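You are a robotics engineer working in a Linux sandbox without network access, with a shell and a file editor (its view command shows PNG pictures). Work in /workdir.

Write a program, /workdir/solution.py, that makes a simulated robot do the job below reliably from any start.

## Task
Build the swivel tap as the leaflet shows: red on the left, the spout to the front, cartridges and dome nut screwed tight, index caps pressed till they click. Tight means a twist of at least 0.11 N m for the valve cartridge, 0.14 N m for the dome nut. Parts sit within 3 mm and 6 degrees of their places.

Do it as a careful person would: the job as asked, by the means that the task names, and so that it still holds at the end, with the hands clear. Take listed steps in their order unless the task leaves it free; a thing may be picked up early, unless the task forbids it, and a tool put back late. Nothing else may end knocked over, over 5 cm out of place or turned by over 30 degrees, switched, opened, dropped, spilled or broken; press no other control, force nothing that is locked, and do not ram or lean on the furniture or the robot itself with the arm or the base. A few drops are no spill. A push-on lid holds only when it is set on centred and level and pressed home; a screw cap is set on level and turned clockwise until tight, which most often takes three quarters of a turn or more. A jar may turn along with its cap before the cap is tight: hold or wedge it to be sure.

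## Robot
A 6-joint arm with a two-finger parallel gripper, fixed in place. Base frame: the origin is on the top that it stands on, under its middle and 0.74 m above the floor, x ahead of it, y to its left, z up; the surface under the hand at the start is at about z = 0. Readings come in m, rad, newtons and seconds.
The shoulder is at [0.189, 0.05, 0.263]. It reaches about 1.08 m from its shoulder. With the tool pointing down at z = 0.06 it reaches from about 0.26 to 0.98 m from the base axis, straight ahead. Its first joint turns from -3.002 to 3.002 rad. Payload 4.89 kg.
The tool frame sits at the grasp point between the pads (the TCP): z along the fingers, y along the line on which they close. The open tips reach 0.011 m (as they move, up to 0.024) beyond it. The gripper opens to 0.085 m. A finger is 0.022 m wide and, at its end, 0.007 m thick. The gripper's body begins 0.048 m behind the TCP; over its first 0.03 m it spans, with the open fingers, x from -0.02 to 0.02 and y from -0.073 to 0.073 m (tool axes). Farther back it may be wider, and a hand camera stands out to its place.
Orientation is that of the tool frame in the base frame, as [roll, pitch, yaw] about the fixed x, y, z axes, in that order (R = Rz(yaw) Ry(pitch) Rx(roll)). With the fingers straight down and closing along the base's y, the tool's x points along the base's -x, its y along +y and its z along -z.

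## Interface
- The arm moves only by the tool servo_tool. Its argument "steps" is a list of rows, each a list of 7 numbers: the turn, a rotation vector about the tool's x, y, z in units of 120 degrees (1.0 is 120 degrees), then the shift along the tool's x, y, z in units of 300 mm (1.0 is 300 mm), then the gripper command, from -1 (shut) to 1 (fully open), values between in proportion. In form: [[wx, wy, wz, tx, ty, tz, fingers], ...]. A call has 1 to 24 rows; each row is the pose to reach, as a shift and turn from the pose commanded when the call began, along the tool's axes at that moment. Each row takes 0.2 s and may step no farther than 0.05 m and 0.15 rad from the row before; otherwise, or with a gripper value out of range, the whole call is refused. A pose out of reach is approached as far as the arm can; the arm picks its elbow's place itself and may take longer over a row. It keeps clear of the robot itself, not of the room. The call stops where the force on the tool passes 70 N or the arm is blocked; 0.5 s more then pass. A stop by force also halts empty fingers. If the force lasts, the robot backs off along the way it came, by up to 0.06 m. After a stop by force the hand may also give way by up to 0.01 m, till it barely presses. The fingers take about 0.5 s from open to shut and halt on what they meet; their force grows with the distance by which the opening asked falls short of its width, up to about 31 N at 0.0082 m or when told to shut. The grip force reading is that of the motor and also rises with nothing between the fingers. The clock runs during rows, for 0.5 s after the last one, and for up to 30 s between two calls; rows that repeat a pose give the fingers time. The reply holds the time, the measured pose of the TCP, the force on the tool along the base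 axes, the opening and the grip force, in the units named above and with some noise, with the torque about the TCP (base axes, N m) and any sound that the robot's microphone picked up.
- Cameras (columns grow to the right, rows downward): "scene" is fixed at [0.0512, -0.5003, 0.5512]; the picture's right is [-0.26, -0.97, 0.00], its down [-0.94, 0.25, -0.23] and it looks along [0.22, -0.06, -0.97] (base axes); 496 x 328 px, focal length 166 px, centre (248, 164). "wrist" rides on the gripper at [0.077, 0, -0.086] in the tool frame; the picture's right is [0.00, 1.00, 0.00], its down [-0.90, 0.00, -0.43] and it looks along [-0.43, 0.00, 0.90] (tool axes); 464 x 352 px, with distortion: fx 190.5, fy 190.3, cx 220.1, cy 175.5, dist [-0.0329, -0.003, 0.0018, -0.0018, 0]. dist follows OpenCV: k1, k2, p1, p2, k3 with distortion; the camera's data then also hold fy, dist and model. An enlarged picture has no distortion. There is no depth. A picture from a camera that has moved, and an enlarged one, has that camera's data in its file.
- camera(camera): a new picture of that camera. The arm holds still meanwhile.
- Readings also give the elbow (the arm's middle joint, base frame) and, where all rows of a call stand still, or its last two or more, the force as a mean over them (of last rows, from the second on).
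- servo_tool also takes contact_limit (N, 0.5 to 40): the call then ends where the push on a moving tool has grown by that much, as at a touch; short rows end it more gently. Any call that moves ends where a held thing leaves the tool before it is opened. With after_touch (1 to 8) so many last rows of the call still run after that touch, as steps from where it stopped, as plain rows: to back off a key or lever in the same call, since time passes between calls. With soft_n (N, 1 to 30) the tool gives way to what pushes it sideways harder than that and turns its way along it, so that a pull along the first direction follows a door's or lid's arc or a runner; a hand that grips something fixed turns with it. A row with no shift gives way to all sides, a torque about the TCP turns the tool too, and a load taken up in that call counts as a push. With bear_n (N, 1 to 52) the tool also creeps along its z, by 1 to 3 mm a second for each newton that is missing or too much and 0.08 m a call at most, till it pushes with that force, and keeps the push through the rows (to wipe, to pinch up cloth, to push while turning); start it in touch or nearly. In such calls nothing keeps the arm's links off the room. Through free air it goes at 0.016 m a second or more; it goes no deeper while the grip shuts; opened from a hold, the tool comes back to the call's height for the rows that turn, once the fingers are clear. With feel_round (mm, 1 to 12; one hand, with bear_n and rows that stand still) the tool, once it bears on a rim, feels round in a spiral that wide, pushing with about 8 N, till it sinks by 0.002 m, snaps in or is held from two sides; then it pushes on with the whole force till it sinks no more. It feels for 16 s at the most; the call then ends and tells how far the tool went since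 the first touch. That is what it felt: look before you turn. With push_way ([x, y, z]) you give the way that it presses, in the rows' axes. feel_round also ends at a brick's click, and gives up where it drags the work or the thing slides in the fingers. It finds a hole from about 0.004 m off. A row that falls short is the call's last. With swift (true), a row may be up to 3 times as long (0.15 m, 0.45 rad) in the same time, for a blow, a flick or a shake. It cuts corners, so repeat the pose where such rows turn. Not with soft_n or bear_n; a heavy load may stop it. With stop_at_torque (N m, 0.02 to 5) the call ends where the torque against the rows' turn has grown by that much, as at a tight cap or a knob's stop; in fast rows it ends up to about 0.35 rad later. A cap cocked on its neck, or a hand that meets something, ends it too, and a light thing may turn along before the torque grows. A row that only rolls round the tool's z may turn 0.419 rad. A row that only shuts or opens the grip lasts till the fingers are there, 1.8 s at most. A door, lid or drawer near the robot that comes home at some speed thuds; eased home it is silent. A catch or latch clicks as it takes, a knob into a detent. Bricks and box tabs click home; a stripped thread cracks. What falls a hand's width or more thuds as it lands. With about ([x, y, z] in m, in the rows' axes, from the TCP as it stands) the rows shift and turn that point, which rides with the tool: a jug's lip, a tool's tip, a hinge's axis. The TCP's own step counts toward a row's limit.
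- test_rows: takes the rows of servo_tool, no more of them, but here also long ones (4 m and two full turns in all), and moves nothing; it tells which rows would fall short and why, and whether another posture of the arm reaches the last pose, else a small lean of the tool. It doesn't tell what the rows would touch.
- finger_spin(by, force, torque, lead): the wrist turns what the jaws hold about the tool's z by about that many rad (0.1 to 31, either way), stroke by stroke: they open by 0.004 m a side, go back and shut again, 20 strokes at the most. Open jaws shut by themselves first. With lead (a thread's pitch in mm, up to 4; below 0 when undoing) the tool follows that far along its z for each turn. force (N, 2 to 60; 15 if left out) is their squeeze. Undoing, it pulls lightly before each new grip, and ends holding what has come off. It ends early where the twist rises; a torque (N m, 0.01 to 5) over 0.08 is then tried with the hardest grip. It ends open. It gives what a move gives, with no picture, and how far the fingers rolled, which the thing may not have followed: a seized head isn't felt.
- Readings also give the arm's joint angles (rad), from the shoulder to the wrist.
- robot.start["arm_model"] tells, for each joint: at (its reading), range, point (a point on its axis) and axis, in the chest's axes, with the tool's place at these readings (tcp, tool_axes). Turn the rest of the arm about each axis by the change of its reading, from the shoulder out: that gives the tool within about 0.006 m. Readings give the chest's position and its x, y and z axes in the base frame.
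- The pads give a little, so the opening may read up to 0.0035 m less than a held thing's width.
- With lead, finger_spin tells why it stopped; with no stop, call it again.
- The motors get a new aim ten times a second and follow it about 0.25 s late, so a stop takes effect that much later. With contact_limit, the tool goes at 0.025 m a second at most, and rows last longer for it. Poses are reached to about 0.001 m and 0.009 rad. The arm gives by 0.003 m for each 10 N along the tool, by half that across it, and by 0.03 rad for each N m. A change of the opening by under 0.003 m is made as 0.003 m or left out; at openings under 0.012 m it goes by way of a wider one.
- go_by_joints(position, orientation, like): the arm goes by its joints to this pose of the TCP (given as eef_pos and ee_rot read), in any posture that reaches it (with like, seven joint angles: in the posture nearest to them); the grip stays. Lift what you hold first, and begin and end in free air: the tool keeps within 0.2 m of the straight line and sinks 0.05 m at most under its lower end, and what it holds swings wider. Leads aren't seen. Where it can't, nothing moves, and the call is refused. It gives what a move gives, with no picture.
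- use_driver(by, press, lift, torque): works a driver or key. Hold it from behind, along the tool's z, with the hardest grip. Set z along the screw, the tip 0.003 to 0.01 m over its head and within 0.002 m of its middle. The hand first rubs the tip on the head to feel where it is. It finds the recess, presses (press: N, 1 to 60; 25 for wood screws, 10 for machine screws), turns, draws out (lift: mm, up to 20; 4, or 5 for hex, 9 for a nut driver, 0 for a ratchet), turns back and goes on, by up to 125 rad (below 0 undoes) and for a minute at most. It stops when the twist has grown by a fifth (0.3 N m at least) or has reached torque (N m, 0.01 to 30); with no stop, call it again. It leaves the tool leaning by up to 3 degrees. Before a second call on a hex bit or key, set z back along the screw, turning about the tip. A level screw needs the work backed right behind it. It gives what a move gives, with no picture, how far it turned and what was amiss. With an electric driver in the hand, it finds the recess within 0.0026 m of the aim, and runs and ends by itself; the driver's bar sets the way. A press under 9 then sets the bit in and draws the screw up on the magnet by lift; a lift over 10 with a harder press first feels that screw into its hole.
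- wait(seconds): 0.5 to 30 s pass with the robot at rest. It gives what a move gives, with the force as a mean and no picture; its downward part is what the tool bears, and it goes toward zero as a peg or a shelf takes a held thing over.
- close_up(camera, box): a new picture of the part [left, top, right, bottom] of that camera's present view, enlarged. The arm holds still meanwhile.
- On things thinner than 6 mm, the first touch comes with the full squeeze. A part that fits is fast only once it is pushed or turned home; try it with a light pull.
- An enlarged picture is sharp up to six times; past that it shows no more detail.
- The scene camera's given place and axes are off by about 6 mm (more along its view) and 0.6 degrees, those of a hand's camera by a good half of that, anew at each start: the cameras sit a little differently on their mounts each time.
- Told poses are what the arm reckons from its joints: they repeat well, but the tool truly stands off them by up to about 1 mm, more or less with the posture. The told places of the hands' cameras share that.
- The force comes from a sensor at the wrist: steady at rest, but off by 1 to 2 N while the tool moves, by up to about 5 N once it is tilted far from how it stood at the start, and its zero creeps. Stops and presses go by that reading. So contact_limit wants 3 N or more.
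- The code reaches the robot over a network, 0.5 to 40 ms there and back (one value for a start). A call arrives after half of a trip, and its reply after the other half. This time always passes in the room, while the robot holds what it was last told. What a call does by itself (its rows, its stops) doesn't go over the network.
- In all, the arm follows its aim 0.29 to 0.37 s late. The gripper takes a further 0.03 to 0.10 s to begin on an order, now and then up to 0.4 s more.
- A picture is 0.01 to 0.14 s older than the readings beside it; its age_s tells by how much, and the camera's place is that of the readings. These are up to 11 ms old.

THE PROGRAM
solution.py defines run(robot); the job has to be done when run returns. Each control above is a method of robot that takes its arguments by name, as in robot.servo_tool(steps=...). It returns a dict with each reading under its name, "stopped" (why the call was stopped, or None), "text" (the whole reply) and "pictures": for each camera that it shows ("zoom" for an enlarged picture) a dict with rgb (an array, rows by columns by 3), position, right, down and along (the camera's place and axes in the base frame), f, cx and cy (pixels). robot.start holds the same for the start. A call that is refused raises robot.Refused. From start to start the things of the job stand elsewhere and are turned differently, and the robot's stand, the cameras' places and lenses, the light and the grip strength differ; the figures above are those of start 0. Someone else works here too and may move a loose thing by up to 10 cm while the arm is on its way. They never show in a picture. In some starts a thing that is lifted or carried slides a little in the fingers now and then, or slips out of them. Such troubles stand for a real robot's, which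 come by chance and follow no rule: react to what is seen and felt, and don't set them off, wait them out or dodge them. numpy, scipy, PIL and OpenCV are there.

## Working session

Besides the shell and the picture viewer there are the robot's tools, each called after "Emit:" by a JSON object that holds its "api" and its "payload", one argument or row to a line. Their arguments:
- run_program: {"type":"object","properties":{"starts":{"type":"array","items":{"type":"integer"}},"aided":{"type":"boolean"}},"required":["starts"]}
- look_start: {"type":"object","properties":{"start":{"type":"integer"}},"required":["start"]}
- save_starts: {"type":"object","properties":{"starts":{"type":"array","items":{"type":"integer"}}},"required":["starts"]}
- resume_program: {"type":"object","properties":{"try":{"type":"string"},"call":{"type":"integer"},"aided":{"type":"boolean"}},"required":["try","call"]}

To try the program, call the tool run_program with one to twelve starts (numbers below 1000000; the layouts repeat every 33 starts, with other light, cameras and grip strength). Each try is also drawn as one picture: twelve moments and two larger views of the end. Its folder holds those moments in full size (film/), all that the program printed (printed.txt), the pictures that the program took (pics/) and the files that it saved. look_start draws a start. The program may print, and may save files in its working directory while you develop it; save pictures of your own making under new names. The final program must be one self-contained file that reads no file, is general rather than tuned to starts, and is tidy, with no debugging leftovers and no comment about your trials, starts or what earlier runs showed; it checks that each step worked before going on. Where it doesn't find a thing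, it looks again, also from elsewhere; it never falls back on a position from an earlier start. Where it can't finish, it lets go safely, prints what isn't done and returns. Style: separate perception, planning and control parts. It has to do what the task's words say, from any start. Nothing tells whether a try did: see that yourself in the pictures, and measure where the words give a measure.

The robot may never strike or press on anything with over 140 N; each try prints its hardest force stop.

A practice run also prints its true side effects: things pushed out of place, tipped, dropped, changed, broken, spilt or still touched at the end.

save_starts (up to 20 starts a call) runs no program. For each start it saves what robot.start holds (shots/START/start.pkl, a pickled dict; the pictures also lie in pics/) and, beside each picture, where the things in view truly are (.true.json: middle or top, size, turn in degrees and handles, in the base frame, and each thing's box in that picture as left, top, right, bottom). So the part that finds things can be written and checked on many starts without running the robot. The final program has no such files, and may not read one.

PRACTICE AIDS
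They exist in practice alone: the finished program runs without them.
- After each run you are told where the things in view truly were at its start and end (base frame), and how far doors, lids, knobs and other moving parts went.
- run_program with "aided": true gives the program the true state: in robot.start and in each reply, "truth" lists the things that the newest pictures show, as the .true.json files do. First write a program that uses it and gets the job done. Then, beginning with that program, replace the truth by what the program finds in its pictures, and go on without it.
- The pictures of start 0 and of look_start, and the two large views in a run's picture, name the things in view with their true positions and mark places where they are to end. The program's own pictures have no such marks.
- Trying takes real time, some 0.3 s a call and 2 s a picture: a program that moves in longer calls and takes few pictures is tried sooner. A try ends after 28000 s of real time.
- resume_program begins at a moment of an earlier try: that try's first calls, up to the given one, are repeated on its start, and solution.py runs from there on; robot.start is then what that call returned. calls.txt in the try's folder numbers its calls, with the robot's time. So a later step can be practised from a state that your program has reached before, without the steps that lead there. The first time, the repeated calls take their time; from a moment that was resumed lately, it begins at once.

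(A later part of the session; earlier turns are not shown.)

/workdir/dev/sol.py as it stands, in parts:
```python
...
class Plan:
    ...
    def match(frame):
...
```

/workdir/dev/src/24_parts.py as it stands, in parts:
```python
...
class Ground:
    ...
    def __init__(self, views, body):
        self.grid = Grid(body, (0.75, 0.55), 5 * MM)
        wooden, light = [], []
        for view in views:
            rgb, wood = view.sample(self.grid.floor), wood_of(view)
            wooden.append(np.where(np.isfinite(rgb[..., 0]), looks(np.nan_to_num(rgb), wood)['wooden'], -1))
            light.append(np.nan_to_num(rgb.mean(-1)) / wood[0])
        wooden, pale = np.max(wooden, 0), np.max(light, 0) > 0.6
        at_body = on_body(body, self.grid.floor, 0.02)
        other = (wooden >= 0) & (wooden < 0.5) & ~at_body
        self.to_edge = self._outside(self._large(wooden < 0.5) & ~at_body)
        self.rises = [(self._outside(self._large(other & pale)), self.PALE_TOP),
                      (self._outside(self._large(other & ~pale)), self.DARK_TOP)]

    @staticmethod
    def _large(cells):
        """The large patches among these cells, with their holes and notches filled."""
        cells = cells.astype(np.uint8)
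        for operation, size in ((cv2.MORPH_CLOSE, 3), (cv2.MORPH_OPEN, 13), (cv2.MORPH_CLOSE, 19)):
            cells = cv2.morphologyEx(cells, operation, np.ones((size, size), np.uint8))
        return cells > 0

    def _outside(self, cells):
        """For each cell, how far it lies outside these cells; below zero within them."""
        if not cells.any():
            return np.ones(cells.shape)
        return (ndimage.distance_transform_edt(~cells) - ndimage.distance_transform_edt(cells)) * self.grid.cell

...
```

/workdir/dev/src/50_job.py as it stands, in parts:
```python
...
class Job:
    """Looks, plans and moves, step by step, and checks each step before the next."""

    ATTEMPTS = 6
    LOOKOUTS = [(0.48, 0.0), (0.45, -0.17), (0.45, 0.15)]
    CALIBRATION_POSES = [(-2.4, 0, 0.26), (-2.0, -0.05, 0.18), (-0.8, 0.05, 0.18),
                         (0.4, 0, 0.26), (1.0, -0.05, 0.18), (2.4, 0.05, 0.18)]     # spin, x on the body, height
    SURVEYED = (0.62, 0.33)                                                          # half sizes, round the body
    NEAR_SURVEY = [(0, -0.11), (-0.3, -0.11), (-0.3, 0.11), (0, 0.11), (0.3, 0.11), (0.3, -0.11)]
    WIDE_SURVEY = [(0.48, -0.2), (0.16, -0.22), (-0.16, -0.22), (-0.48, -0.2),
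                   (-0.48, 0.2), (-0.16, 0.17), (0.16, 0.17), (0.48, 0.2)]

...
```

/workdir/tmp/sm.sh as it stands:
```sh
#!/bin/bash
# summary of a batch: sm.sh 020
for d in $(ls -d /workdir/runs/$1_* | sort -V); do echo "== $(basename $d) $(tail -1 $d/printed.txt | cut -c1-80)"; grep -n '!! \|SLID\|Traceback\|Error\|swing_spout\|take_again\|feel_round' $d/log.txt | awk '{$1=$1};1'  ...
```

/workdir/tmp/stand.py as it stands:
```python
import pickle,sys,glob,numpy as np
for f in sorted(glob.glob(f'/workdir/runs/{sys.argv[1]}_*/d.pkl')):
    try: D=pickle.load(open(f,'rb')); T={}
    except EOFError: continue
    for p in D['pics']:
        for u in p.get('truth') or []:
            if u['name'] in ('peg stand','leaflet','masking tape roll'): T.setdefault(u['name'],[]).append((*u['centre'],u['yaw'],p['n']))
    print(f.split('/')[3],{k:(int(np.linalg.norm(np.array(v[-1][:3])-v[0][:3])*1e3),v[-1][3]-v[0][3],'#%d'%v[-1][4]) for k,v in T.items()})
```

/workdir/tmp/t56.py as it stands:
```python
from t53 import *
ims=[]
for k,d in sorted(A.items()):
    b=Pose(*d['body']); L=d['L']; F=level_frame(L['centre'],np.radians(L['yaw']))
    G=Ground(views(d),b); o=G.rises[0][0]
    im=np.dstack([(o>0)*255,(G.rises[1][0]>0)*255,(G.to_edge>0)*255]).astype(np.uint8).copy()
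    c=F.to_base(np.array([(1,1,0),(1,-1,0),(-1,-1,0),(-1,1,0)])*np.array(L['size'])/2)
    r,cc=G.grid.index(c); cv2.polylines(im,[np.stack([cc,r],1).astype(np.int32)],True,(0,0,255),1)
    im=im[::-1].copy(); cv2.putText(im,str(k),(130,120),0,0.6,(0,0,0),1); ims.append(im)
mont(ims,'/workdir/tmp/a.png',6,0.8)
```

```bash
cd /workdir; sed -n '164,190p;228,251p;324,341p;411,430p' runs/027_start18/log.txt | cut -c1-200; grep -c . /dev/null; echo; for d in runs/0{17,18,19,20,21,23,24}_*; do [ -f $d/log.txt ] && grep -B30 -h 'left the tool; \|has slipped in' $d/log.txt | grep 'pick <\|left the tool; \|!! pick.*has slipped\|!! set_on.*has slipped' | grep -v '^ *#' | cut -c1-70 | awk -v d=$(basename $d) '/pick </{p=$2" "$3} /!! (pick|go) /{print d,p,$2}' ; done | head -50
```

```text
      pick <red cartridge [425.6, -42.6, 0.0] lean 0.0 yaw 150.0 s 1.00>
        grasp <red cartridge [425.6, -42.6, 0.0] lean 0.0 yaw 150.0 s 1.00>
      #148 219s servo_ 16  [425.7, -43.3, 118.9] F [0.1, 0.4, 0.5] w 38.9 0.0 
          go #148  -> <opt 0.00 [425.6, -42.6, 118.9] <grip fit 36.0 tilt 0>> 0.0s
      #149 220s servo_ 1  [425.7, -43.4, 118.8] F [-0.1, 0.4, 0.5] w 35.6 0.1 
          look_closely #150 <red cartridge [425.6, -42.6, 0.0] lean 0.0 yaw 150.0 s 1.00>   -> <red cartridge [426.5, -40.4, 0.0] lean 0.0 yaw 150.0 s 0.98> 0.1s
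          truth valve cartridge [0.426, -0.041, 0.035] 180.0 0
      #151 221s servo_ 2  [426.3, -40.2, 118.7] F [0.2, 0.3, 0.5] w 35.6 0.1 
      #152 224s servo_ 9 {'contact_limit': 6} [426.4, -40.1, 48.7] F [0.0, 0.3, 0.7] w 35.6 0.1 
      #153 226s servo_ 4 {'contact_limit': 6} [426.6, -40.2, 39.0] F [0.0, 0.2, 0.6] w 35.6 0.0 
      #154 226s servo_ 1  [426.6, -40.2, 39.0] F [0.2, 0.8, 1.1] w 24.5 29.9 
      #155 229s servo_ 5 {'contact_limit': 15} [426.3, -40.1, 78.8] F [-0.1, 0.3, -1.2] w 7.9 30.1 
      #156 230s servo_ 5  [426.0, -39.8, 119.3] F [-0.2, 0.4, -0.9] w 7.9 29.7 
      !! pick the red cartridge has slipped in the fingers
    !! fetch the red cartridge has slipped in the fingers
    recover <red cartridge [676.8, -167.1, 62.0] lean 0.0 yaw 90.1 s 1.00>
      let_go
      #157 236s servo_ 15 {'contact_limit': 20} [426.2, -39.8, 235.2] F [0.3, -0.1, -1.0] w 7.9 29.5 
        set_down
      #159 238s servo_ 7  [425.6, 7.1, 178.7] F [0.0, 0.1, -0.2] w 7.9 30.0 
          go #159  -> <opt 0.00 [425.5, 7.4, 178.9] > 0.2s
      #160 242s servo_ 10 {'contact_limit': 5} [425.4, 7.1, 103.7] F [0.0, 0.3, 0.1] w 7.9 29.7 
      #161 247s servo_ 24 {'contact_limit': 4} [426.1, 7.2, 62.4] F [0.3, 0.3, 0.9] w 7.9 29.5 stopped in row 23: the force on the tool changed by as much as was asked; the commanded pose now lies on 
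      #162 248s servo_ 1  [426.1, 7.3, 62.3] F [-0.1, 0.6, 0.5] w 36.0 0.2 
      #163 250s servo_ 9  [425.4, 7.3, 179.0] F [-0.1, 0.2, -0.3] w 36.0 0.1 
      #164 251s servo_ 1  [425.4, 7.3, 179.0] F [0.2, 0.4, -0.3] w 43.9 0.0 
      #165 253s servo_ 4  [425.2, 7.6, 199.8] F [0.0, 0.6, -0.3] w 43.9 0.0 
      pick <red cartridge [427.3, 7.7, 0.0] lean 0.0 yaw 0.0 s 0.49>
        grasp <red cartridge [427.3, 7.7, 0.0] lean 0.0 yaw 0.0 s 0.49>
      #194 299s servo_ 8  [426.6, 7.4, 119.6] F [0.3, 0.3, 0.3] w 43.9 0.0 
          go #194  -> <opt 0.00 [427.3, 7.7, 118.9] <grip fit 36.0 tilt 0>> 0.0s
      #195 300s servo_ 1  [426.6, 7.4, 119.5] F [0.3, 0.4, 0.3] w 36.0 0.0 
          look_closely #196 <red cartridge [427.3, 7.7, 0.0] lean 0.0 yaw 0.0 s 0.49>   -> <red cartridge [426.3, 7.9, 0.0] lean 0.0 yaw 0.0 s 0.98> 0.1s
          truth valve cartridge [0.426, 0.007, 0.035] -174.0 0
      #197 301s servo_ 2  [426.6, 8.6, 119.3] F [0.3, 0.1, 0.2] w 36.0 0.0 
      #198 302s servo_ 2  [425.7, 7.3, 119.4] F [0.1, 0.6, 0.0] w 36.0 0.1 
      #199 303s servo_ 2  [426.6, 7.4, 119.4] F [0.0, 0.4, 0.1] w 36.0 0.1 
      #200 304s servo_ 2  [426.5, 8.7, 119.3] F [0.0, 0.4, 0.0] w 36.0 0.0 
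      #201 305s servo_ 2  [425.8, 7.1, 119.3] F [0.0, 0.5, 0.3] w 36.0 0.0 
      #202 309s servo_ 9 {'contact_limit': 6} [425.6, 7.6, 48.9] F [0.1, 0.8, 0.7] w 36.0 0.1 
      #203 310s servo_ 2  [426.9, 7.6, 48.9] F [0.2, 0.6, 0.5] w 36.0 0.1 
      #204 311s servo_ 2  [426.9, 7.6, 48.9] F [-0.1, 0.8, 0.7] w 36.0 0.2 
      #205 312s servo_ 2  [425.8, 7.8, 48.8] F [0.3, 0.5, 0.6] w 36.0 0.0 
      #206 313s servo_ 2  [425.8, 7.8, 48.8] F [0.1, 0.8, 0.6] w 36.0 0.1 
      #207 314s servo_ 4 {'contact_limit': 6} [426.0, 8.4, 39.1] F [0.1, 0.6, 0.8] w 36.0 0.1 
      #208 315s servo_ 1  [426.0, 8.4, 39.2] F [-0.4, 0.7, 1.5] w 22.3 30.0 
      #209 318s servo_ 5 {'contact_limit': 15} [425.5, 8.3, 78.7] F [0.1, 0.8, -0.1] w 22.3 30.1 
      #210 319s servo_ 5  [425.7, 8.5, 118.9] F [0.1, 0.5, -0.8] w 22.3 29.7 
    set_on <red cartridge [676.8, -167.1, 62.0] lean 0.0 yaw 90.1 s 1.00>
      #212 321s servo_ 13  [606.4, -117.5, 171.6] F [0.2, 0.3, 0.2] w 0.0 24.1 heard: thud stopped in row 8: the held thing left the tool; the commanded pose is now the measured one
      !! go a free move ended early: stopped in row 8: the held thing left the tool; the commanded pose is now the measured one
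      pick <red cartridge [675.5, -17.1, 0.0] lean 0.0 yaw -120.0 s 1.00>
        grasp <red cartridge [675.5, -17.1, 0.0] lean 0.0 yaw -120.0 s 1.00>
      #271 421s servo_ 14  [675.7, -16.9, 118.9] F [0.6, -0.2, 0.3] w 39.2 0.1 
          go #271  -> <opt 0.00 [675.5, -17.1, 118.9] <grip fit 36.0 tilt 0>> 0.0s
      #272 422s servo_ 1  [675.7, -16.9, 118.8] F [0.4, -0.1, 0.4] w 36.4 0.2 
          look_closely #273 <red cartridge [675.5, -17.1, 0.0] lean 0.0 yaw -120.0 s 1.00>   -> <red cartridge [675.0, -15.5, 0.0] lean 0.0 yaw -120.0 s 0.97> 0.1s
          truth valve cartridge [0.675, -0.016, 0.035] -30.0 0
      #274 423s servo_ 2  [675.9, -15.9, 119.0] F [0.4, -0.2, 0.8] w 36.4 0.0 
      #275 424s servo_ 2  [674.4, -15.2, 118.9] F [0.4, 0.3, 0.5] w 36.4 0.0 
      #276 425s servo_ 2  [674.4, -15.2, 118.9] F [0.2, 0.4, 0.4] w 36.4 0.1 
      #277 426s servo_ 2  [675.6, -16.1, 118.8] F [-0.1, 0.3, 0.6] w 36.4 0.1 
      #278 427s servo_ 2  [674.5, -15.2, 118.9] F [0.4, 0.2, 0.4] w 36.4 0.0 
      #279 430s servo_ 9 {'contact_limit': 6} [675.1, -15.2, 48.9] F [0.0, 0.2, 0.8] w 36.4 0.1 
      #280 432s servo_ 4 {'contact_limit': 6} [675.1, -15.2, 39.5] F [0.3, 0.1, 1.0] w 36.4 0.0 
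      #281 433s servo_ 1  [675.2, -15.1, 39.1] F [0.6, 0.4, 3.1] w 24.5 30.0 
      #282 435s servo_ 5 {'contact_limit': 15} [674.4, -14.9, 78.3] F [0.4, 0.1, -0.8] w 24.5 29.7 
      #283 436s servo_ 5  [674.8, -14.8, 118.8] F [0.6, 0.5, 0.1] w 0.0 21.9 stopped in row 5: the held thing left the tool; the commanded pose is now the measured one
      !! pick a free move ended early: stopped in row 5: the held thing left the tool; the commanded pose is now the measured one
      pick <red cartridge [625.4, 32.8, 0.0] lean 0.0 yaw -90.0 s 1.00>
        grasp <red cartridge [625.4, 32.8, 0.0] lean 0.0 yaw -90.0 s 1.00>
      #339 532s servo_ 14  [625.2, 33.0, 119.1] F [0.2, 0.2, 0.5] w 39.6 0.2 
          go #339  -> <opt 0.00 [625.4, 32.8, 118.9] <grip fit 36.0 tilt 0>> 0.0s
      #340 534s servo_ 1  [625.2, 33.0, 119.0] F [0.1, -0.1, 0.4] w 36.4 0.1 
          look_closely #341 <red cartridge [625.4, 32.8, 0.0] lean 0.0 yaw -90.0 s 1.00>   -> <red cartridge [624.3, 33.1, 0.0] lean 0.0 yaw -90.0 s 0.98> 0.1s
          truth valve cartridge [0.624, 0.033, 0.035] 0.0 0
      #342 535s servo_ 2  [624.5, 32.8, 119.1] F [0.3, 0.2, 0.5] w 36.4 0.1 
      #343 536s servo_ 2  [624.5, 32.9, 119.1] F [0.3, 0.2, 0.6] w 36.4 0.1 
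      #344 540s servo_ 9 {'contact_limit': 6} [624.4, 33.4, 48.4] F [0.0, 0.1, 0.9] w 36.4 0.0 
      #345 541s servo_ 4 {'contact_limit': 6} [624.3, 33.6, 38.2] F [0.0, 0.0, 0.9] w 36.4 0.1 
      #346 542s servo_ 1  [624.3, 33.7, 38.2] F [0.1, 0.5, 0.8] w 25.2 29.9 
      #347 544s servo_ 5 {'contact_limit': 15} [623.9, 33.6, 78.4] F [0.1, 0.0, -0.5] w 25.2 30.0 
      #348 546s servo_ 5  [624.2, 33.9, 118.5] F [0.0, 0.3, -0.8] w 25.2 30.1 
    set_on <red cartridge [676.8, -167.1, 62.0] lean 0.0 yaw 90.1 s 1.00>
      #350 548s servo_ 9  [676.2, -167.6, 190.3] F [0.0, 0.5, -0.4] w 25.2 30.2 
      go #350  -> <opt 0.02 [676.8, -167.1, 190.9] > 0.0s
      line_up <red cartridge [676.8, -167.1, 62.0] lean 0.0 yaw 90.1 s 1.00>
          held #351 <red cartridge [676.1, -167.4, 151.4] lean 0.3 yaw -120.0 s 1.00> -> <red cartridge [675.3, -166.8, 152.1] lean 0.9 yaw -120.0 s 0.94> moved [1.0, 0.2, -0.7] 
      #352 549s servo_ 2  [678.1, -168.2, 190.9] F [-0.2, 0.2, -0.4] w 25.2 29.9 
0

019_start0 <spout [93.5, pick
019_start0 <spout [93.5, pick
019_start4 <dome nut pick
020_start19 <base ring pick
020_start3 <spout [874.9, pick
021_start10 <shroud [93.9, pick
021_start7 <blue cartridge pick
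021_start7 <bearing ring go
021_start8 <handle [234.1, pick
021_start8 <blue cap pick
023_start49 <shroud [695.2, pick
024_start7 <handle [916.6, pick
```

```bash
cd /workdir; python3 - <<'E'
p='dev/src/24_parts.py'; s=open(p).read()
s=s.replace('''        self.rises = [(self._outside(self._large(other & pale)), self.PALE_TOP),
                      (self._outside(self._large(other & ~pale)), self.DARK_TOP)]
''','''        tall = ndimage.binary_dilation(self._large(other & pale), iterations=12, mask=wooden < 0)    # may go on unseen
        self.rises = [(self._outside(tall), self.PALE_TOP), (self._outside(self._large(other & ~pale)), self.DARK_TOP)]
''')
open(p,'w').write(s)
p='dev/src/50_job.py'; s=open(p).read()
s=s.replace("ATTEMPTS = 6","ATTEMPTS = 10")
open(p,'w').write(s)
E
cd dev; ./build.sh trace.py; cp -r src src_028; cd ../tmp; python3 t56.py
```

```text
2180 ../solution.py
```

Emit:
{"api": "run_program", "payload": {
  "starts": [41,43,48,51,36,46],
  "aided": true
}}

```text
start 41: the program ran to its end; ended at 1371 s after 660 calls; force stops 0; side effects: none; picture: runs/028_start41/film.png
truly, at the start (base frame, m): base ring middle [0.969, -0.118, 0.005], turned -158.0 degrees; valve shroud middle [0.344, -0.001, 0.015], turned -112.0 degrees; fluted handle middle [0.582, 0.131, 0.012], turned 39.0 degrees; base ring middle [0.452, -0.169, 0.005], turned -151.0 degrees; valve shroud middle [0.449, 0.089, 0.015], turned 66.0 degrees; fluted handle middle [0.234, -0.136, 0.012], turned -158.0 degrees; bearing ring middle [0.548, 0.055, 0.005], turned -146.0 degrees; swivel spout middle [0.971, -0.036, 0.015], turned 39.0 degrees; valve cartridge middle [0.88, 0.044, 0.041], turned 2.0 degrees; index cap middle [0.601, -0.008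, 0.006], turned 1.0 degrees; valve cartridge middle [0.825, 0.042, 0.041], turned 2.0 degrees; index cap middle [0.527, -0.005, 0.006], turned 19.0 degrees; dome nut middle [0.777, -0.095, 0.01], turned 53.0 degrees; leaflet middle [0.579, 0.295, 0.133], turned 1.0 degrees
truly, at the end (base frame, m): base ring middle [0.625, -0.081, 0.063], turned -38.0 degrees; valve shroud middle [0.625, -0.081, 0.083], turned -91.0 degrees; fluted handle middle [0.473, -0.081, 0.111], turned 144.0 degrees; base ring middle [0.473, -0.082, 0.063], turned 112.0 degrees; valve shroud middle [0.473, -0.081, 0.083], turned 50.0 degrees; fluted handle middle [0.625, -0.081, 0.111], turned -124.0 degrees; swivel spout middle [0.55, -0.143, 0.096], turned 2.0 degrees; index cap middle [0.473, -0.081, 0.13], turned -13.0 degrees; index cap middle [0.625, -0.081, 0.13], turned 80.0 degrees; dome nut middle [0.549, -0.081, 0.115], turned 46.0 degrees; leaflet middle [0.579, 0.295, 0.133], turned 1.0 degrees
red cartridge: a free move ended early: stopped in row 5: the held thing left the tool; the commanded pose is now the measured one.
base ring: the fingers did not close on the base ring as they should.
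spout: a guarded move ended early: stopped in row 6: the held thing left the tool; the commanded pose is now the measured one.
calls 660 t 1370.8 cpu 119

start 43: the program ran to its end; ended at 1152 s after 709 calls; force stops 0; side effects: none; picture: runs/028_start43/film.png
truly, at the start (base frame, m): base ring middle [0.293, -0.952, 0.005], turned -110.0 degrees; valve shroud middle [0.016, -0.353, 0.015], turned -139.0 degrees; fluted handle middle [0.275, -0.273, 0.012], turned 15.0 degrees; base ring middle [0.406, -0.508, 0.005], turned -98.0 degrees; valve shroud middle [0.094, -0.525, 0.015], turned -122.0 degrees; fluted handle middle [0.196, -0.146, 0.012], turned 169.0 degrees; bearing ring middle [0.397, -0.353, 0.005], turned 74.0 degrees; swivel spout middle [0.353, -0.804, 0.048], turned -75.0 degrees; valve cartridge middle [0.421, -0.709, 0.041], turned -96.0 degrees; valve cartridge middle [0.426, -0.654, 0.041], turned -96.0 degrees; dome nut middle [0.254, -0.621, 0.01], turned -46.0 degrees; leaflet middle [0.597, -0.45, 0.133], turned -90.0 degrees; sealant cartridge middle [0.618, 0.05, 0.14], turned -86.0 degrees
truly, at the end (base frame, m): base ring middle [0.218, -0.525, 0.063], turned -135.0 degrees; valve shroud middle [0.218, -0.526, 0.083], turned -166.0 degrees; fluted handle middle [0.218, -0.374, 0.111], turned 15.0 degrees; base ring middle [0.218, -0.374, 0.063], turned -111.0 degrees; valve shroud middle [0.219, -0.374, 0.083], turned -106.0 degrees; fluted handle middle [0.218, -0.526, 0.111], turned 139.0 degrees; swivel spout middle [0.156, -0.451, 0.096], turned -89.0 degrees; index cap middle [0.218, -0.374, 0.13], turned 34.0 degrees; index cap middle [0.218, -0.526, 0.13], turned -62.0 degrees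; dome nut middle [0.218, -0.45, 0.115], turned -23.0 degrees; leaflet middle [0.597, -0.45, 0.133], turned -90.0 degrees
base ring: a free move ended early: stopped in row 5: the held thing left the tool; the commanded pose is now the measured one.
calls 709 t 1152.1 cpu 70

start 48: the program ran to its end; ended at 1053 s after 544 calls; force stops 0; side effects: none; picture: runs/028_start48/film.png
truly, at the start (base frame, m): base ring middle [0.417, -0.388, 0.005], turned 158.0 degrees; valve shroud middle [0.539, -0.635, 0.015], turned 127.0 degrees; fluted handle middle [0.548, -0.772, 0.012], turned 81.0 degrees; base ring middle [0.533, -0.473, 0.005], turned -61.0 degrees; valve shroud middle [0.194, -0.399, 0.015], turned -168.0 degrees; fluted handle middle [0.404, -0.633, 0.012], turned 13.0 degrees; bearing ring middle [0.219, -0.582, 0.005], turned -47.0 degrees; swivel spout middle [0.046, -0.316, 0.048], turned 154.0 degrees; valve cartridge middle [0.074, -0.43, 0.041], turned 134.0 degrees; index cap middle [0.317, -0.536, 0.006], turned 113.0 degrees; valve cartridge middle [0.112, -0.47, 0.041], turned 134.0 degrees; index cap middle [0.244, -0.526, 0.006], turned 146.0 degrees; dome nut middle [0.171, -0.252, 0.01], turned 108.0 degrees; peg stand middle [0.06, -0.415, 0.027], turned 134.0 degrees; leaflet middle [0.074, -0.708, 0.133], turned 137.0 degrees
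truly, at the end (base frame, m): base ring middle [0.322, -0.419, 0.063], turned -142.0 degrees; valve shroud middle [0.429, -0.526, 0.083], turned 128.0 degrees; fluted handle middle [0.322, -0.418, 0.111], turned -154.0 degrees; base ring middle [0.43, -0.526, 0.063], turned -30.0 degrees; valve shroud middle [0.322, -0.419, 0.083], turned 178.0 degrees; fluted handle middle [0.43, -0.526, 0.111], turned 73.0 degrees; bearing ring middle [0.376, -0.472, 0.063], turned 0.0 degrees; swivel spout middle [0.419, -0.428, 0.096], turned 136.0 degrees; index cap middle [0.43, -0.526, 0.13], turned 8.0 degrees; index cap middle [0.322, -0.419, 0.13], turned 142.0 degrees; dome nut middle [0.376, -0.472, 0.115], turned 125.0 degrees; leaflet middle [0.074, -0.708, 0.133], turned 137.0 degrees; peg stand middle [0.059, -0.415, 0.027], turned 134.0 degrees
bearing ring: the fingers did not close on the bearing ring as they should.
calls 544 t 1052.9 cpu 47

start 51: the program ran to its end; ended at 1023 s after 554 calls; force stops 0; side effects: none; picture: runs/028_start51/film.png
truly, at the start (base frame, m): base ring middle [0.398, -0.222, 0.005], turned -100.0 degrees; valve shroud middle [0.794, -0.39, 0.015], turned 106.0 degrees; fluted handle middle [0.669, -0.326, 0.012], turned -108.0 degrees; base ring middle [0.784, -0.194, 0.005], turned 1.0 degrees; valve shroud middle [0.221, -0.097, 0.015], turned 119.0 degrees; fluted handle middle [0.964, -0.309, 0.012], turned 144.0 degrees; bearing ring middle [0.871, -0.209, 0.005], turned -35.0 degrees; swivel spout middle [0.274, -0.315, 0.048], turned -144.0 degrees; valve cartridge middle [0.388, -0.343, 0.041], turned -164.0 degrees; index cap middle [0.576, -0.253, 0.006], turned 173.0 degrees; valve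 cartridge middle [0.441, -0.328, 0.041], turned -164.0 degrees; index cap middle [0.562, -0.296, 0.006], turned -35.0 degrees; dome nut middle [0.293, -0.154, 0.01], turned 166.0 degrees
truly, at the end (base frame, m): base ring middle [0.676, -0.168, 0.063], turned -72.0 degrees; valve shroud middle [0.676, -0.168, 0.083], turned 106.0 degrees; fluted handle middle [0.676, -0.168, 0.111], turned 12.0 degrees; base ring middle [0.524, -0.168, 0.063], turned -45.0 degrees; valve shroud middle [0.525, -0.168, 0.083], turned 164.0 degrees; fluted handle middle [0.524, -0.168, 0.111], turned 130.0 degrees; bearing ring middle [0.6, -0.169, 0.063], turned -44.0 degrees; swivel spout middle [0.6, -0.106, 0.096], turned 180.0 degrees; index cap middle [0.676, -0.168, 0.13], turned 26.0 degrees; index cap middle [0.524, -0.168, 0.13], turned -16.0 degrees; dome nut middle [0.6, -0.168, 0.115], turned -161.0 degrees; peg stand middle [0.368, -0.349, 0.027], turned -164.0 degrees; leaflet middle [0.624, -0.542, 0.133], turned 180.0 degrees
calls 554 t 1023.1 cpu 35

start 36: the program ran to its end; ended at 955 s after 429 calls; force stops 0; side effects: none; picture: runs/028_start36/film.png
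truly, at the start (base frame, m): base ring middle [0.783, -0.26, 0.005], turned -61.0 degrees; valve shroud middle [0.364, -0.061, 0.015], turned -89.0 degrees; fluted handle middle [0.43, -0.346, 0.012], turned 59.0 degrees; base ring middle [0.602, -0.277, 0.005], turned -69.0 degrees; valve shroud middle [0.664, 0.045, 0.015], turned 166.0 degrees; fluted handle middle [0.536, -0.001, 0.012], turned 0.0 degrees; bearing ring middle [0.301, -0.225, 0.004], turned 38.0 degrees; swivel spout middle [1.012, -0.077, 0.047], turned 3.0 degrees; valve cartridge middle [0.933, 0.009, 0.041], turned -17.0 degrees; index cap middle [0.695, -0.036, 0.006], turned 4.0 degrees; valve cartridge middle [0.88, 0.025, 0.041], turned -17.0 degrees; index cap middle [0.804, -0.04, 0.006], turned -150.0 degrees; dome nut middle [0.787, -0.09, 0.01], turned 24.0 degrees
truly, at the end (base frame, m): base ring middle [0.674, -0.13, 0.063], turned -61.0 degrees; valve shroud middle [0.675, -0.131, 0.083], turned -89.0 degrees; fluted handle middle [0.523, -0.131, 0.111], turned 59.0 degrees; base ring middle [0.522, -0.13, 0.063], turned -54.0 degrees; valve shroud middle [0.523, -0.131, 0.083], turned 151.0 degrees; fluted handle middle [0.675, -0.131, 0.111], turned -15.0 degrees; swivel spout middle [0.599, -0.193, 0.096], turned 0.0 degrees; index cap middle [0.522, -0.131, 0.13], turned 49.0 degrees; index cap middle [0.674, -0.131, 0.13], turned 180.0 degrees; dome nut middle [0.598, -0.131, 0.114], turned 147.0 degrees
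calls 429 t 954.8 cpu 31

start 46: the program ran to its end; ended at 1010 s after 498 calls; force stops 0; side effects: none; picture: runs/028_start46/film.png
truly, at the start (base frame, m): base ring middle [0.352, 0.111, 0.005], turned 8.0 degrees; valve shroud middle [0.726, -0.172, 0.015], turned -82.0 degrees; fluted handle middle [0.533, -0.256, 0.012], turned -88.0 degrees; base ring middle [0.656, 0.083, 0.005], turned -102.0 degrees; valve shroud middle [0.382, -0.153, 0.015], turned -23.0 degrees; fluted handle middle [0.386, -0.236, 0.012], turned -120.0 degrees; bearing ring middle [0.816, -0.055, 0.005], turned 128.0 degrees; swivel spout middle [0.185, -0.157, 0.032], turned -13.0 degrees; valve cartridge middle [0.22, -0.214, 0.041], turned 163.0 degrees; index cap middle [0.579, -0.172, 0.006], turned 179.0 degrees; valve cartridge middle [0.272, -0.23, 0.041], turned 163.0 degrees; index cap middle [0.535, -0.198, 0.006], turned 149.0 degrees; dome nut middle [0.391, 0.006, 0.01], turned 163.0 degrees; leaflet middle [0.547, -0.447, 0.133], turned 178.0 degrees; peg stand middle [0.201, -0.208, 0.027], turned 163.0 degrees
truly, at the end (base frame, m): base ring middle [0.627, -0.068, 0.063], turned 25.0 degrees; valve shroud middle [0.626, -0.067, 0.083], turned -67.0 degrees; fluted handle middle [0.474, -0.068, 0.111], turned -73.0 degrees; base ring middle [0.474, -0.068, 0.063], turned -134.0 degrees; valve shroud middle [0.473, -0.068, 0.083], turned -68.0 degrees; fluted handle middle [0.626, -0.068, 0.111], turned 46.0 degrees; bearing ring middle [0.55, -0.068, 0.063], turned 112.0 degrees; swivel spout middle [0.549, -0.006, 0.096], turned -179.0 degrees; index cap middle [0.626, -0.068, 0.13], turned 102.0 degrees; index cap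 middle [0.474, -0.068, 0.13], turned 150.0 degrees; dome nut middle [0.55, -0.068, 0.115], turned 166.0 degrees; leaflet middle [0.547, -0.447, 0.133], turned 178.0 degrees
calls 498 t 1010.3 cpu 34
```

```bash
cd /workdir; tmp/sm.sh 028 12; python3 tmp/stand.py 028
```

```text
== 028_start36 calls 429 t 954.8 cpu 31
216: held #174 bearing ring  lean 0.9 s 0.83> moved [0.1, 0.0, -0.5] SLID
== 028_start41 calls 660 t 1370.8 cpu 119
34: !! go there is no way to get there
77: !! go a free move ended early: stopped in row 5: the held thing left the tool; the commanded pose is now the measured one
104: !! go there is no way to get there
222: !! grasp the fingers did not close on the base ring as they should
249: !! go there is no way to get there
507: !! set_down a guarded move ended early: stopped in row 6: the held thing left the tool; the commanded pose is now the measured one
== 028_start43 calls 709 t 1152.1 cpu 70
180: !! pick a free move ended early: stopped in row 5: the held thing left the tool; the commanded pose is now the measured one
282: held #222 bearing ring  lean 0.8 s 0.83> moved [0.7, -0.2, -0.0] SLID
== 028_start46 calls 498 t 1010.3 cpu 34
93: held #91 red cartridge  lean 0.2 s 0.96> moved [-0.7, 0.2, 2.5] SLID
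134: held #121 blue cartridge  lean 0.6 s 0.90> moved [0.7, 0.4, 15.6] SLID
541: swing_spout <spout [549.9, -67.2, 67.0] lean 0.0 s 0.67>
== 028_start48 calls 544 t 1052.9 cpu 47
203: !! grasp the fingers did not close on the bearing ring as they should
259: held #203 bearing ring  lean 0.4 s 0.84> moved [-0.5, -0.0, -4.2] SLID
263: held #207 bearing ring  lean 0.4 s 0.80> moved [-0.2, -0.2, 0.1] SLID
265: held #209 bearing ring  lean 0.3 s 0.81> moved [0.0, 0.1, 0.1] SLID
266: #210 470s servo_ 3 {'bear_n': 10, 'feel_round': 4} [375.2, -469.9, 80.6] F [-0.6, -1.0, 1.1] w 36.7 32.1 the tool went since the first touch: [-0
== 028_start51 calls 554 t 1023.1 cpu 35
686: #541 1008s servo_ 3 {'bear_n': 10, 'feel_round': 4} [524.3, -167.7, 151.0] F [-0.8, -1.0, 1.3] w 18.4 35.2 the tool went since the first touch: [
028_start36 {'leaflet': (0, 0.0, '#425'), 'peg stand': (0, 0.0, '#425'), 'masking tape roll': (0, 0.0, '#400')}
028_start41 {'leaflet': (0, 0.0, '#656'), 'peg stand': (1, 0.0, '#656'), 'masking tape roll': (0, 0.0, '#404')}
028_start43 {'leaflet': (0, 0.0, '#705'), 'peg stand': (0, 0.0, '#705'), 'masking tape roll': (0, 0.0, '#473')}
028_start46 {'leaflet': (0, 0.0, '#494'), 'peg stand': (0, 0.0, '#494'), 'masking tape roll': (0, 0.0, '#333')}
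028_start48 {'peg stand': (1, 0.0, '#540'), 'leaflet': (0, 0.0, '#540'), 'masking tape roll': (0, 0.0, '#280')}
028_start51 {'leaflet': (0, 0.0, '#550'), 'peg stand': (1, 0.0, '#550'), 'masking tape roll': (0, 0.0, '#295')}
```

View /workdir/runs/028_start41/film.png

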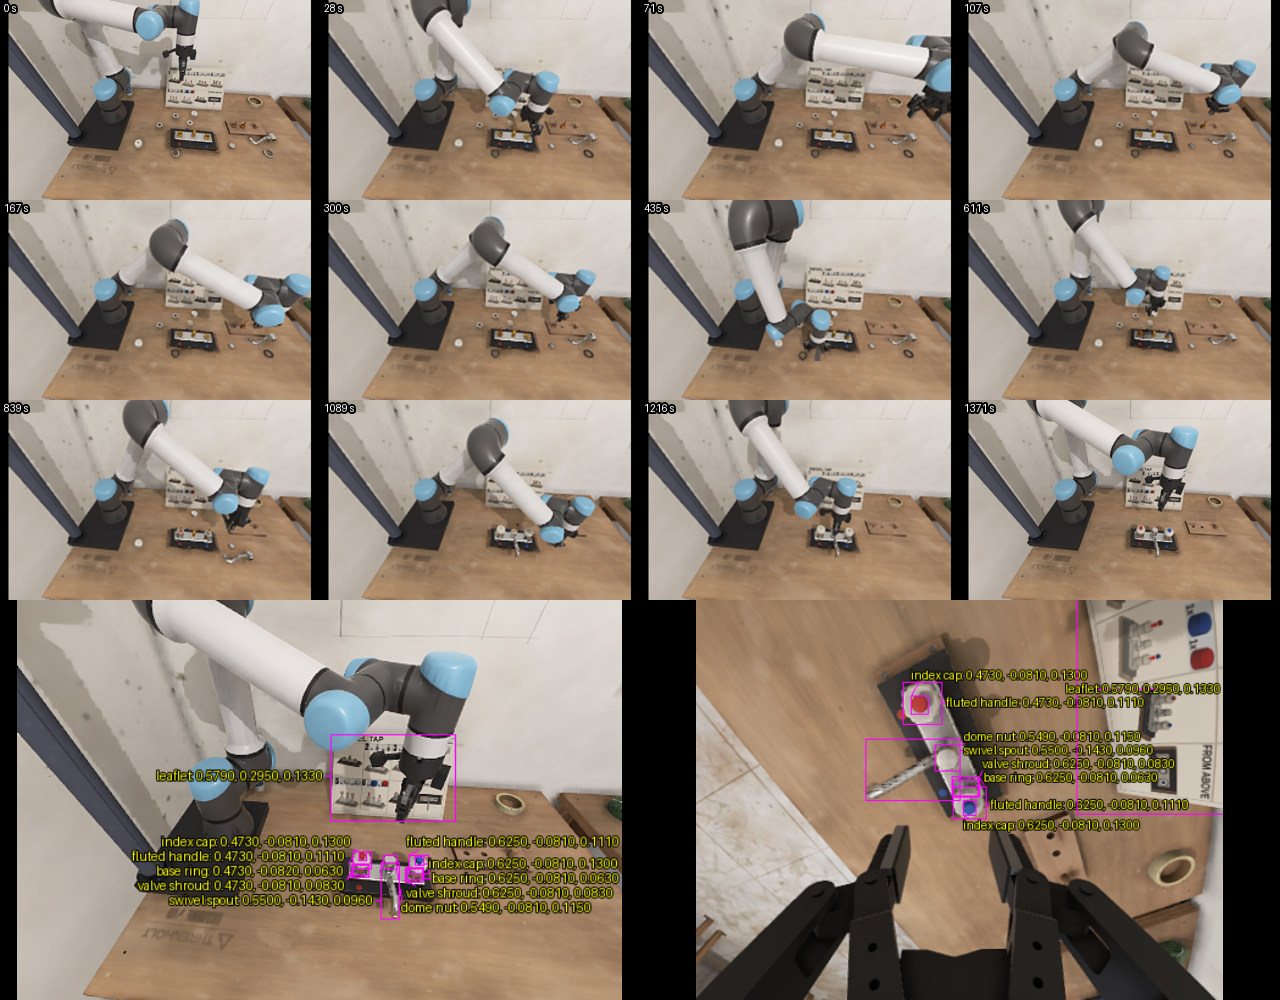

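```bash
cd /workdir; grep -n 'spout <\|aim_spout\|swing' runs/028_start46/log.txt | cut -c1-200; sed -n '520,565p' runs/028_start46/log.txt | cut -c1-200; grep -h '^ *spout <' runs/028*/log.txt
```

```text
414:    aim_spout
417:          spout <spout [549.9, -67.2, 67.0] lean 0.0 yaw 92.5 s 0.66> [(-178.0, 2)]
537:    aim_spout
540:          spout <spout [549.9, -67.2, 67.0] lean 0.0 yaw 93.0 s 0.67> [(-177.0, 2)]
541:      swing_spout <spout [549.9, -67.2, 67.0] lean 0.0 yaw 93.0 s 0.67> 
552:          spout <spout [549.9, -67.2, 67.0] lean 0.0 yaw 91.5 s 0.64> [(-179.0, 2)]
      line_up <dome nut [549.9, -67.2, 104.5] lean 0.0 yaw 90.0 s 1.00>
          held #403 <dome nut [550.0, -68.2, 151.8] lean 0.2 yaw 0.0 s 1.00> -> <dome nut [550.4, -68.2, 150.7] lean 0.6 yaw 0.0 s 0.98> moved [-0.3, 0.1, 1.1] 
      #404 729s servo_ 6 {'contact_limit': 6} [550.1, -68.3, 148.3] F [0.2, 0.6, 0.5] w 32.3 37.7 
      #405 730s servo_ 2  [550.0, -67.3, 147.9] F [0.3, 1.0, -0.2] w 32.3 38.0 
      #406 731s servo_ 2  [549.0, -67.4, 148.6] F [0.1, 1.0, 0.3] w 32.3 37.6 
      #407 732s servo_ 2  [550.0, -67.1, 148.1] F [-0.4, 1.0, -0.3] w 32.3 37.6 
      #408 733s servo_ 2  [550.0, -67.1, 148.2] F [-0.5, 1.0, -0.2] w 32.3 37.8 
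      #409 735s servo_ 3 {'contact_limit': 6} [549.4, -67.2, 142.2] F [-0.2, 1.4, 0.2] w 32.3 37.6 stopped in row 3: the force on the tool changed by as much as was asked; the commanded pose now lies 
    fasten <dome nut [549.9, -67.2, 104.5] lean 0.0 yaw 90.0 s 1.00>
      #410 786s finger 0 {'by': 14.0, 'force': 20, 'torque': 0.22, 'lead': 1.75} [549.8, -67.9, 139.3] F [0.6, 0.9, 0.4] w 48.8 0.1 fingers rolled: 13.998 
      #411 849s finger 0 {'by': 14.0, 'force': 20, 'torque': 0.22, 'lead': 1.75} [549.8, -67.9, 134.9] F [0.3, 0.2, 0.1] w 48.8 0.0 fingers rolled: 13.998 
      #412 898s finger 0 {'by': 14.0, 'force': 20, 'torque': 0.22, 'lead': 1.75} [550.2, -68.1, 132.4] F [0.0, 0.7, -0.1] w 48.8 0.1 fingers rolled: 9.477 the twist at the wrist rose to the torque ask
      #413 899s servo_ 1  [550.2, -68.2, 132.3] F [0.0, 0.7, -0.3] w 42.9 0.1 
      #414 900s servo_ 5  [549.8, -68.1, 170.0] F [0.3, 0.4, -0.4] w 42.9 0.1 
    check_seat <dome nut [549.9, -67.2, 104.5] lean 0.0 yaw 90.0 s 1.00>
      look_closely #415 <dome nut [549.9, -67.2, 104.5] lean 0.0 yaw 90.0 s 1.00>   -> <dome nut [549.4, -67.0, 104.5] lean 0.0 yaw 90.0 s 0.84> 0.0s
          truth dome nut [0.55, -0.068, 0.114] 166.0 0
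    aim_spout
      #417 903s servo_ 8  [605.4, -27.5, 286.2] F [-0.5, 0.1, -0.3] w 42.9 0.0 
      go #417  -> <opt 0.03 [605.5, -27.3, 286.0] > 0.0s
          spout <spout [549.9, -67.2, 67.0] lean 0.0 yaw 93.0 s 0.67> [(-177.0, 2)]
      swing_spout <spout [549.9, -67.2, 67.0] lean 0.0 yaw 93.0 s 0.67> 
      #420 906s servo_ 13  [544.5, 28.7, 182.7] F [-0.6, 0.0, 0.0] w 42.9 0.1 
        go #420  -> <opt 0.03 [544.8, 28.7, 183.1] <grip shift 40.0 tilt 0>> 0.0s
      #421 907s servo_ 1  [544.5, 28.7, 182.7] F [-0.6, 0.0, 0.2] w 39.9 0.1 
      #422 910s servo_ 10 {'contact_limit': 6} [544.6, 28.8, 128.2] F [-0.8, 0.3, 1.4] w 39.9 0.0 
      #423 911s servo_ 1  [544.6, 28.9, 128.2] F [-0.9, 0.5, 1.4] w 20.8 0.1 
      #424 914s servo_ 10  [549.6, 28.9, 127.9] F [-0.5, 0.4, 0.0] w 20.8 0.1 
      #425 915s servo_ 1  [549.5, 28.9, 127.8] F [-0.4, 0.2, -0.4] w 39.9 0.0 
      #426 917s servo_ 6  [549.9, 28.8, 183.4] F [0.2, 0.3, -0.2] w 39.9 0.1 
      #428 919s servo_ 8  [532.8, -56.5, 286.5] F [-0.2, 2.1, -0.5] w 39.9 0.1 
      go #428  -> <opt 0.04 [533.3, -57.2, 286.0] > 0.0s
          spout <spout [549.9, -67.2, 67.0] lean 0.0 yaw 91.5 s 0.64> [(-179.0, 2)]
  build red cap red
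    make_room <red cap [625.9, -67.1, 123.0] lean 0.0 yaw 90.0 s 1.00>
    fetch red cap
      pick <red cap [578.7, -170.4, 0.0] lean 0.0 yaw 0.0 s 0.68>
        grasp <red cap [578.7, -170.4, 0.0] lean 0.0 yaw 0.0 s 0.68>
      #431 926s servo_ 24  [571.8, -153.2, 144.9] F [0.1, 0.6, 0.8] w 39.9 0.2 
      #432 928s servo_ 7  [579.0, -170.7, 119.1] F [-0.4, 0.6, 0.7] w 39.9 0.1 
          go #432  -> <opt 0.09 [578.7, -170.4, 119.1] <grip fit 33.0 tilt 0>> 0.0s
      #433 929s servo_ 1  [579.0, -170.7, 119.0] F [-0.4, 0.6, 0.9] w 32.7 0.1 
          look_closely #434 <red cap [578.7, -170.4, 0.0] lean 0.0 yaw 0.0 s 0.68>   -> <red cap [578.4, -171.7, 0.0] lean 0.0 yaw 0.0 s 0.84> 0.1s
          truth index cap [0.579, -0.172, 0.006] 179.0 0
      #435 930s servo_ 2  [577.8, -171.9, 119.1] F [0.1, 0.9, 0.8] w 32.7 0.0 
      #436 931s servo_ 2  [578.8, -171.6, 118.9] F [-0.4, 1.3, 0.9] w 32.7 0.0 
          spout <spout [598.5, -130.5, 67.0] lean 0.0 yaw -89.9 s 0.73> [(0.0, 2)]
          spout <spout [598.5, -130.5, 67.0] lean 0.0 yaw -89.9 s 0.72> [(0.0, 2)]
          spout <spout [549.2, -80.9, 67.0] lean 0.0 yaw -88.5 s 0.66> [(1.0, 2)]
          spout <spout [549.2, -80.9, 67.0] lean 0.0 yaw -88.5 s 0.65> [(2.0, 2)]
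          spout <spout [218.3, -449.8, 67.0] lean 0.0 yaw -179.0 s 0.65> [(-89.0, 2)]
          spout <spout [218.3, -449.8, 67.0] lean 0.0 yaw -179.0 s 0.64> [(-89.0, 2)]
          spout <spout [549.9, -67.2, 67.0] lean 0.0 yaw 92.5 s 0.66> [(-178.0, 2)]
          spout <spout [549.9, -67.2, 67.0] lean 0.0 yaw 93.0 s 0.67> [(-177.0, 2)]
          spout <spout [549.9, -67.2, 67.0] lean 0.0 yaw 91.5 s 0.64> [(-179.0, 2)]
          spout <spout [375.6, -471.4, 67.0] lean 0.0 yaw 46.0 s 0.66> [(136.0, 2)]
          spout <spout [375.6, -471.4, 67.0] lean 0.0 yaw 46.0 s 0.64> [(136.0, 2)]
          spout <spout [599.8, -168.3, 67.0] lean 0.0 yaw 89.6 s 0.68> [(180.0, 2)]
          spout <spout [599.8, -168.3, 67.0] lean 0.0 yaw 90.1 s 0.64> [(180.0, 2)]
```

```bash
cd /workdir; cat dev/exp_drop.py dev/inject.py dev/exp_fall.py; python3 - <<'E'
import glob,re
tot=0
for f in sorted(glob.glob('/workdir/runs/*/log.txt')):
    L=open(f).read().splitlines(); part=None; t0=None
    for i,l in enumerate(L):
        m=re.match(r'\s*pick <([a-z ]+) \[',l)
        if m: part=m.group(1); t0=None; tot+=1
        m=re.match(r'\s*#(\d+) (\d+)s servo_ (\d+) (\{.*\})? ?\[(.*?)\] F .* w ([\d.]+) ([\d.]+)',l)
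        if m:
            if t0 is None and float(m.group(7))>15: t0=int(m.group(2))
            if 'left the tool;' in l: print(f.split('/')[3],part,'dt',int(m.group(2))-(t0 or 0),'rows',m.group(3),re.search(r'row \d+',l).group(0),m.group(4) or '',m.group(5),'thud' in l)
print(tot)
E
```

```text
def run(robot):
    robot=Rec(robot); _R[:]=[robot]; job=Job(robot); rng=np.random.default_rng(int(abs(robot.start['eef_pos'][0])*1e5))
    out=open('drops.txt','w')
    try:
        job.find_tap(); job.calibrate(); job.survey(); B=job.bench; print('stand',B.stand and (_f(B.stand.p),bearing(B.stand.R[:,0])),file=out)
        for kind in (CARTRIDGE['red'],CARTRIDGE['blue'],SPOUT):
            part=next(p for p in B.loose if p.kind is kind)
            try:
                job.grasp(part); h=rng.uniform(0.04 if kind is SPOUT else 0.02,0.13)
                job.arm.probe(0.04*UP if h>0.04 else h*UP,15,8*MM)
                job.arm.travel(job.arm.aim.shifted(max(h-0.04,0)*UP+heading(rng.uniform(0,7))*rng.uniform(0.001,0.01)))
            except Trouble as e: print(e,file=out); h=0
            job.load=None; job.arm.set_opening(0.085); job.rise(0.2); B.loose.remove(part)
            print(kind.name,'h',int(h*1e3),'from',_f(part.frame.p),file=out,flush=True)
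        job.survey(); T={}
        for p in robot.pics[-14:]:
            for u in p['truth'] or []:
                if 'cartridge' in u['name'] or 'spout' in u['name']: T[tuple(np.round(u['centre'],2))]=u
        robot.tag.append('stereo')
        for u in T.values():
            print(u['name'],u['centre'],u['yaw'],u['tilt'],'#',robot.n,file=out,flush=True); c=np.array(u['centre']); r=0.11 if 'spout' in u['name'] else 0.06
            job.look_at(c,0.26,r)
            for s in (-1,1):
                pose=job.arm.aim.shifted(job.arm.aim.R[:,1]*0.07*(s if s<0 else 2))
                if job.arm.can_reach(pose): job.arm.travel(pose); job.camera.close(c,r)
    except Exception: _log(_tb.format_exc()); print(_tb.format_exc()[-600:])
    finally:
        b=job.bench.body
        _pk.dump(dict(pics=robot.pics,body=None if b is None else tuple(b),mount=tuple(job.camera.mount)),open('d.pkl','wb'))


# ---- practice only: lets go of a carried part after a set path length ----
class Inject:
    def __init__(s,r): s._r=r; s.start=r.start; s.Refused=r.Refused; s.left=None; s.where=None; s.width=0.04
    def __getattr__(s,n): return getattr(s._r,n)
    def servo_tool(s,steps,**k):
        if s.left is None or steps[0][6]>-0.99: return s._r.servo_tool(steps=steps,**k)
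        P=np.array([[0,0,0]]+[r[3:6] for r in steps])*0.3; c=np.cumsum(np.linalg.norm(np.diff(P,axis=0),axis=1))
        if c[-1]<s.left: s.left-=c[-1]; return s._r.servo_tool(steps=steps,**k)
        i=int(np.argmax(c>=s.left)); s.left=None
        g=min(1.0,2*(s.width+0.012)/0.085-1)
        rows=[list(r) for r in steps[:i+3]]
        for r in rows[i:]: r[6]=g
        rep=s._r.servo_tool(steps=rows); s.where=rep['eef_pos']
        rep=s._r.servo_tool(steps=[[0,0,0,0,0,0,-1]]*3); rep=dict(rep); rep['stopped']='stopped: the held thing left the tool (injected)'
        return rep


def run(robot):
    inj=Inject(robot); robot=Rec(inj); _R[:]=[robot]; job=Job(robot); rng=np.random.default_rng(int(abs(robot.start['eef_pos'][0])*1e5)+1)
    done=set(); grasp=job.grasp
    def g(part):
        h=grasp(part)
        if part.kind in TOPPLING and part.kind not in done:
            done.add(part.kind); inj.left=rng.uniform(0.05,0.24); inj.width=job.load.grip.width; _log('   INJECT',part.kind.name,inj.left)
        return h
    job.grasp=g
    try:
        job.find_tap(); job.calibrate(); job.survey()
        for step in [STEPS[i] for i in (0,1,4,7)]:
            try: job.build(*step); job.to_do.remove(step)
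            except Trouble as e: print('FAILED',e)
        job.withdraw()
    except Exception: _log(_tb.format_exc()); print(_tb.format_exc()[-600:])
    finally:
        b=job.bench.body
        _pk.dump(dict(pics=robot.pics,body=None if b is None else tuple(b),mount=tuple(job.camera.mount)),open('d.pkl','wb'))
        print('calls',robot.n,'t',robot.t,'cpu',round(_tm.process_time()))
019_start0 spout dt 2 rows 5 row 5 {'contact_limit': 15} 94.1, -359.3, 92.4 False
019_start0 spout dt 2 rows 5 row 5 {'contact_limit': 15} 94.9, -358.2, 89.8 False
019_start4 dome nut dt 2 rows 5 row 5 {'contact_limit': 15} 299.3, -193.6, 64.9 False
020_start19 base ring dt 2 rows 5 row 4 {'contact_limit': 15} 811.8, -297.6, 50.0 False
020_start3 spout dt 1 rows 5 row 3 {'contact_limit': 15} 876.6, -114.4, 77.0 False
020_start8 spout dt 0 rows 1 row 1  871.6, -160.6, 32.6 False
020_start8 spout dt 0 rows 1 row 1  884.2, -151.8, 32.7 False
021_start10 shroud dt 2 rows 5 row 4 {'contact_limit': 15} 94.4, -524.5, 63.9 False
021_start7 bearing ring dt 6 rows 13 row 5  821.9, -30.2, 169.9 True
021_start8 handle dt 3 rows 6 row 4  234.8, -135.7, 110.2 False
021_start8 blue cap dt 3 rows 6 row 4  474.9, 92.8, 103.5 False
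021_start8 blue cap dt 10 rows 10 row 10 {'contact_limit': 5} 475.1, 92.7, 45.6 False
022_start10 base ring dt 4 rows 6 row 6  194.2, -801.5, 116.1 False
022_start8 shroud dt 5 rows 11 row 6  454.2, 55.4, 172.9 True
022_start8 shroud dt 7 rows 10 row 10  425.4, 68.2, 130.9 False
023_start49 shroud dt 2 rows 5 row 4 {'contact_limit': 15} 695.2, -121.0, 63.6 False
024_start7 handle dt 4 rows 6 row 6  916.4, -234.5, 117.9 True
026_start1 spout dt 2 rows 5 row 3 {'contact_limit': 15} 240.1, -294.0, 93.2 False
026_start3 bearing ring dt 2 rows 5 row 4 {'contact_limit': 15} 255.9, -313.5, 53.6 False
027_start18 red cartridge dt 6 rows 13 row 8  606.4, -117.5, 171.6 True
027_start18 red cartridge dt 3 rows 5 row 5  674.8, -14.8, 118.8 False
028_start41 red cartridge dt 6 rows 19 row 5  870.5, 40.4, 170.1 False
028_start41 spout dt 13 rows 24 row 6 {'contact_limit': 4} 787.0, -161.6, 49.1 False
028_start43 base ring dt 3 rows 6 row 5  292.6, -951.1, 112.5 False
842
```

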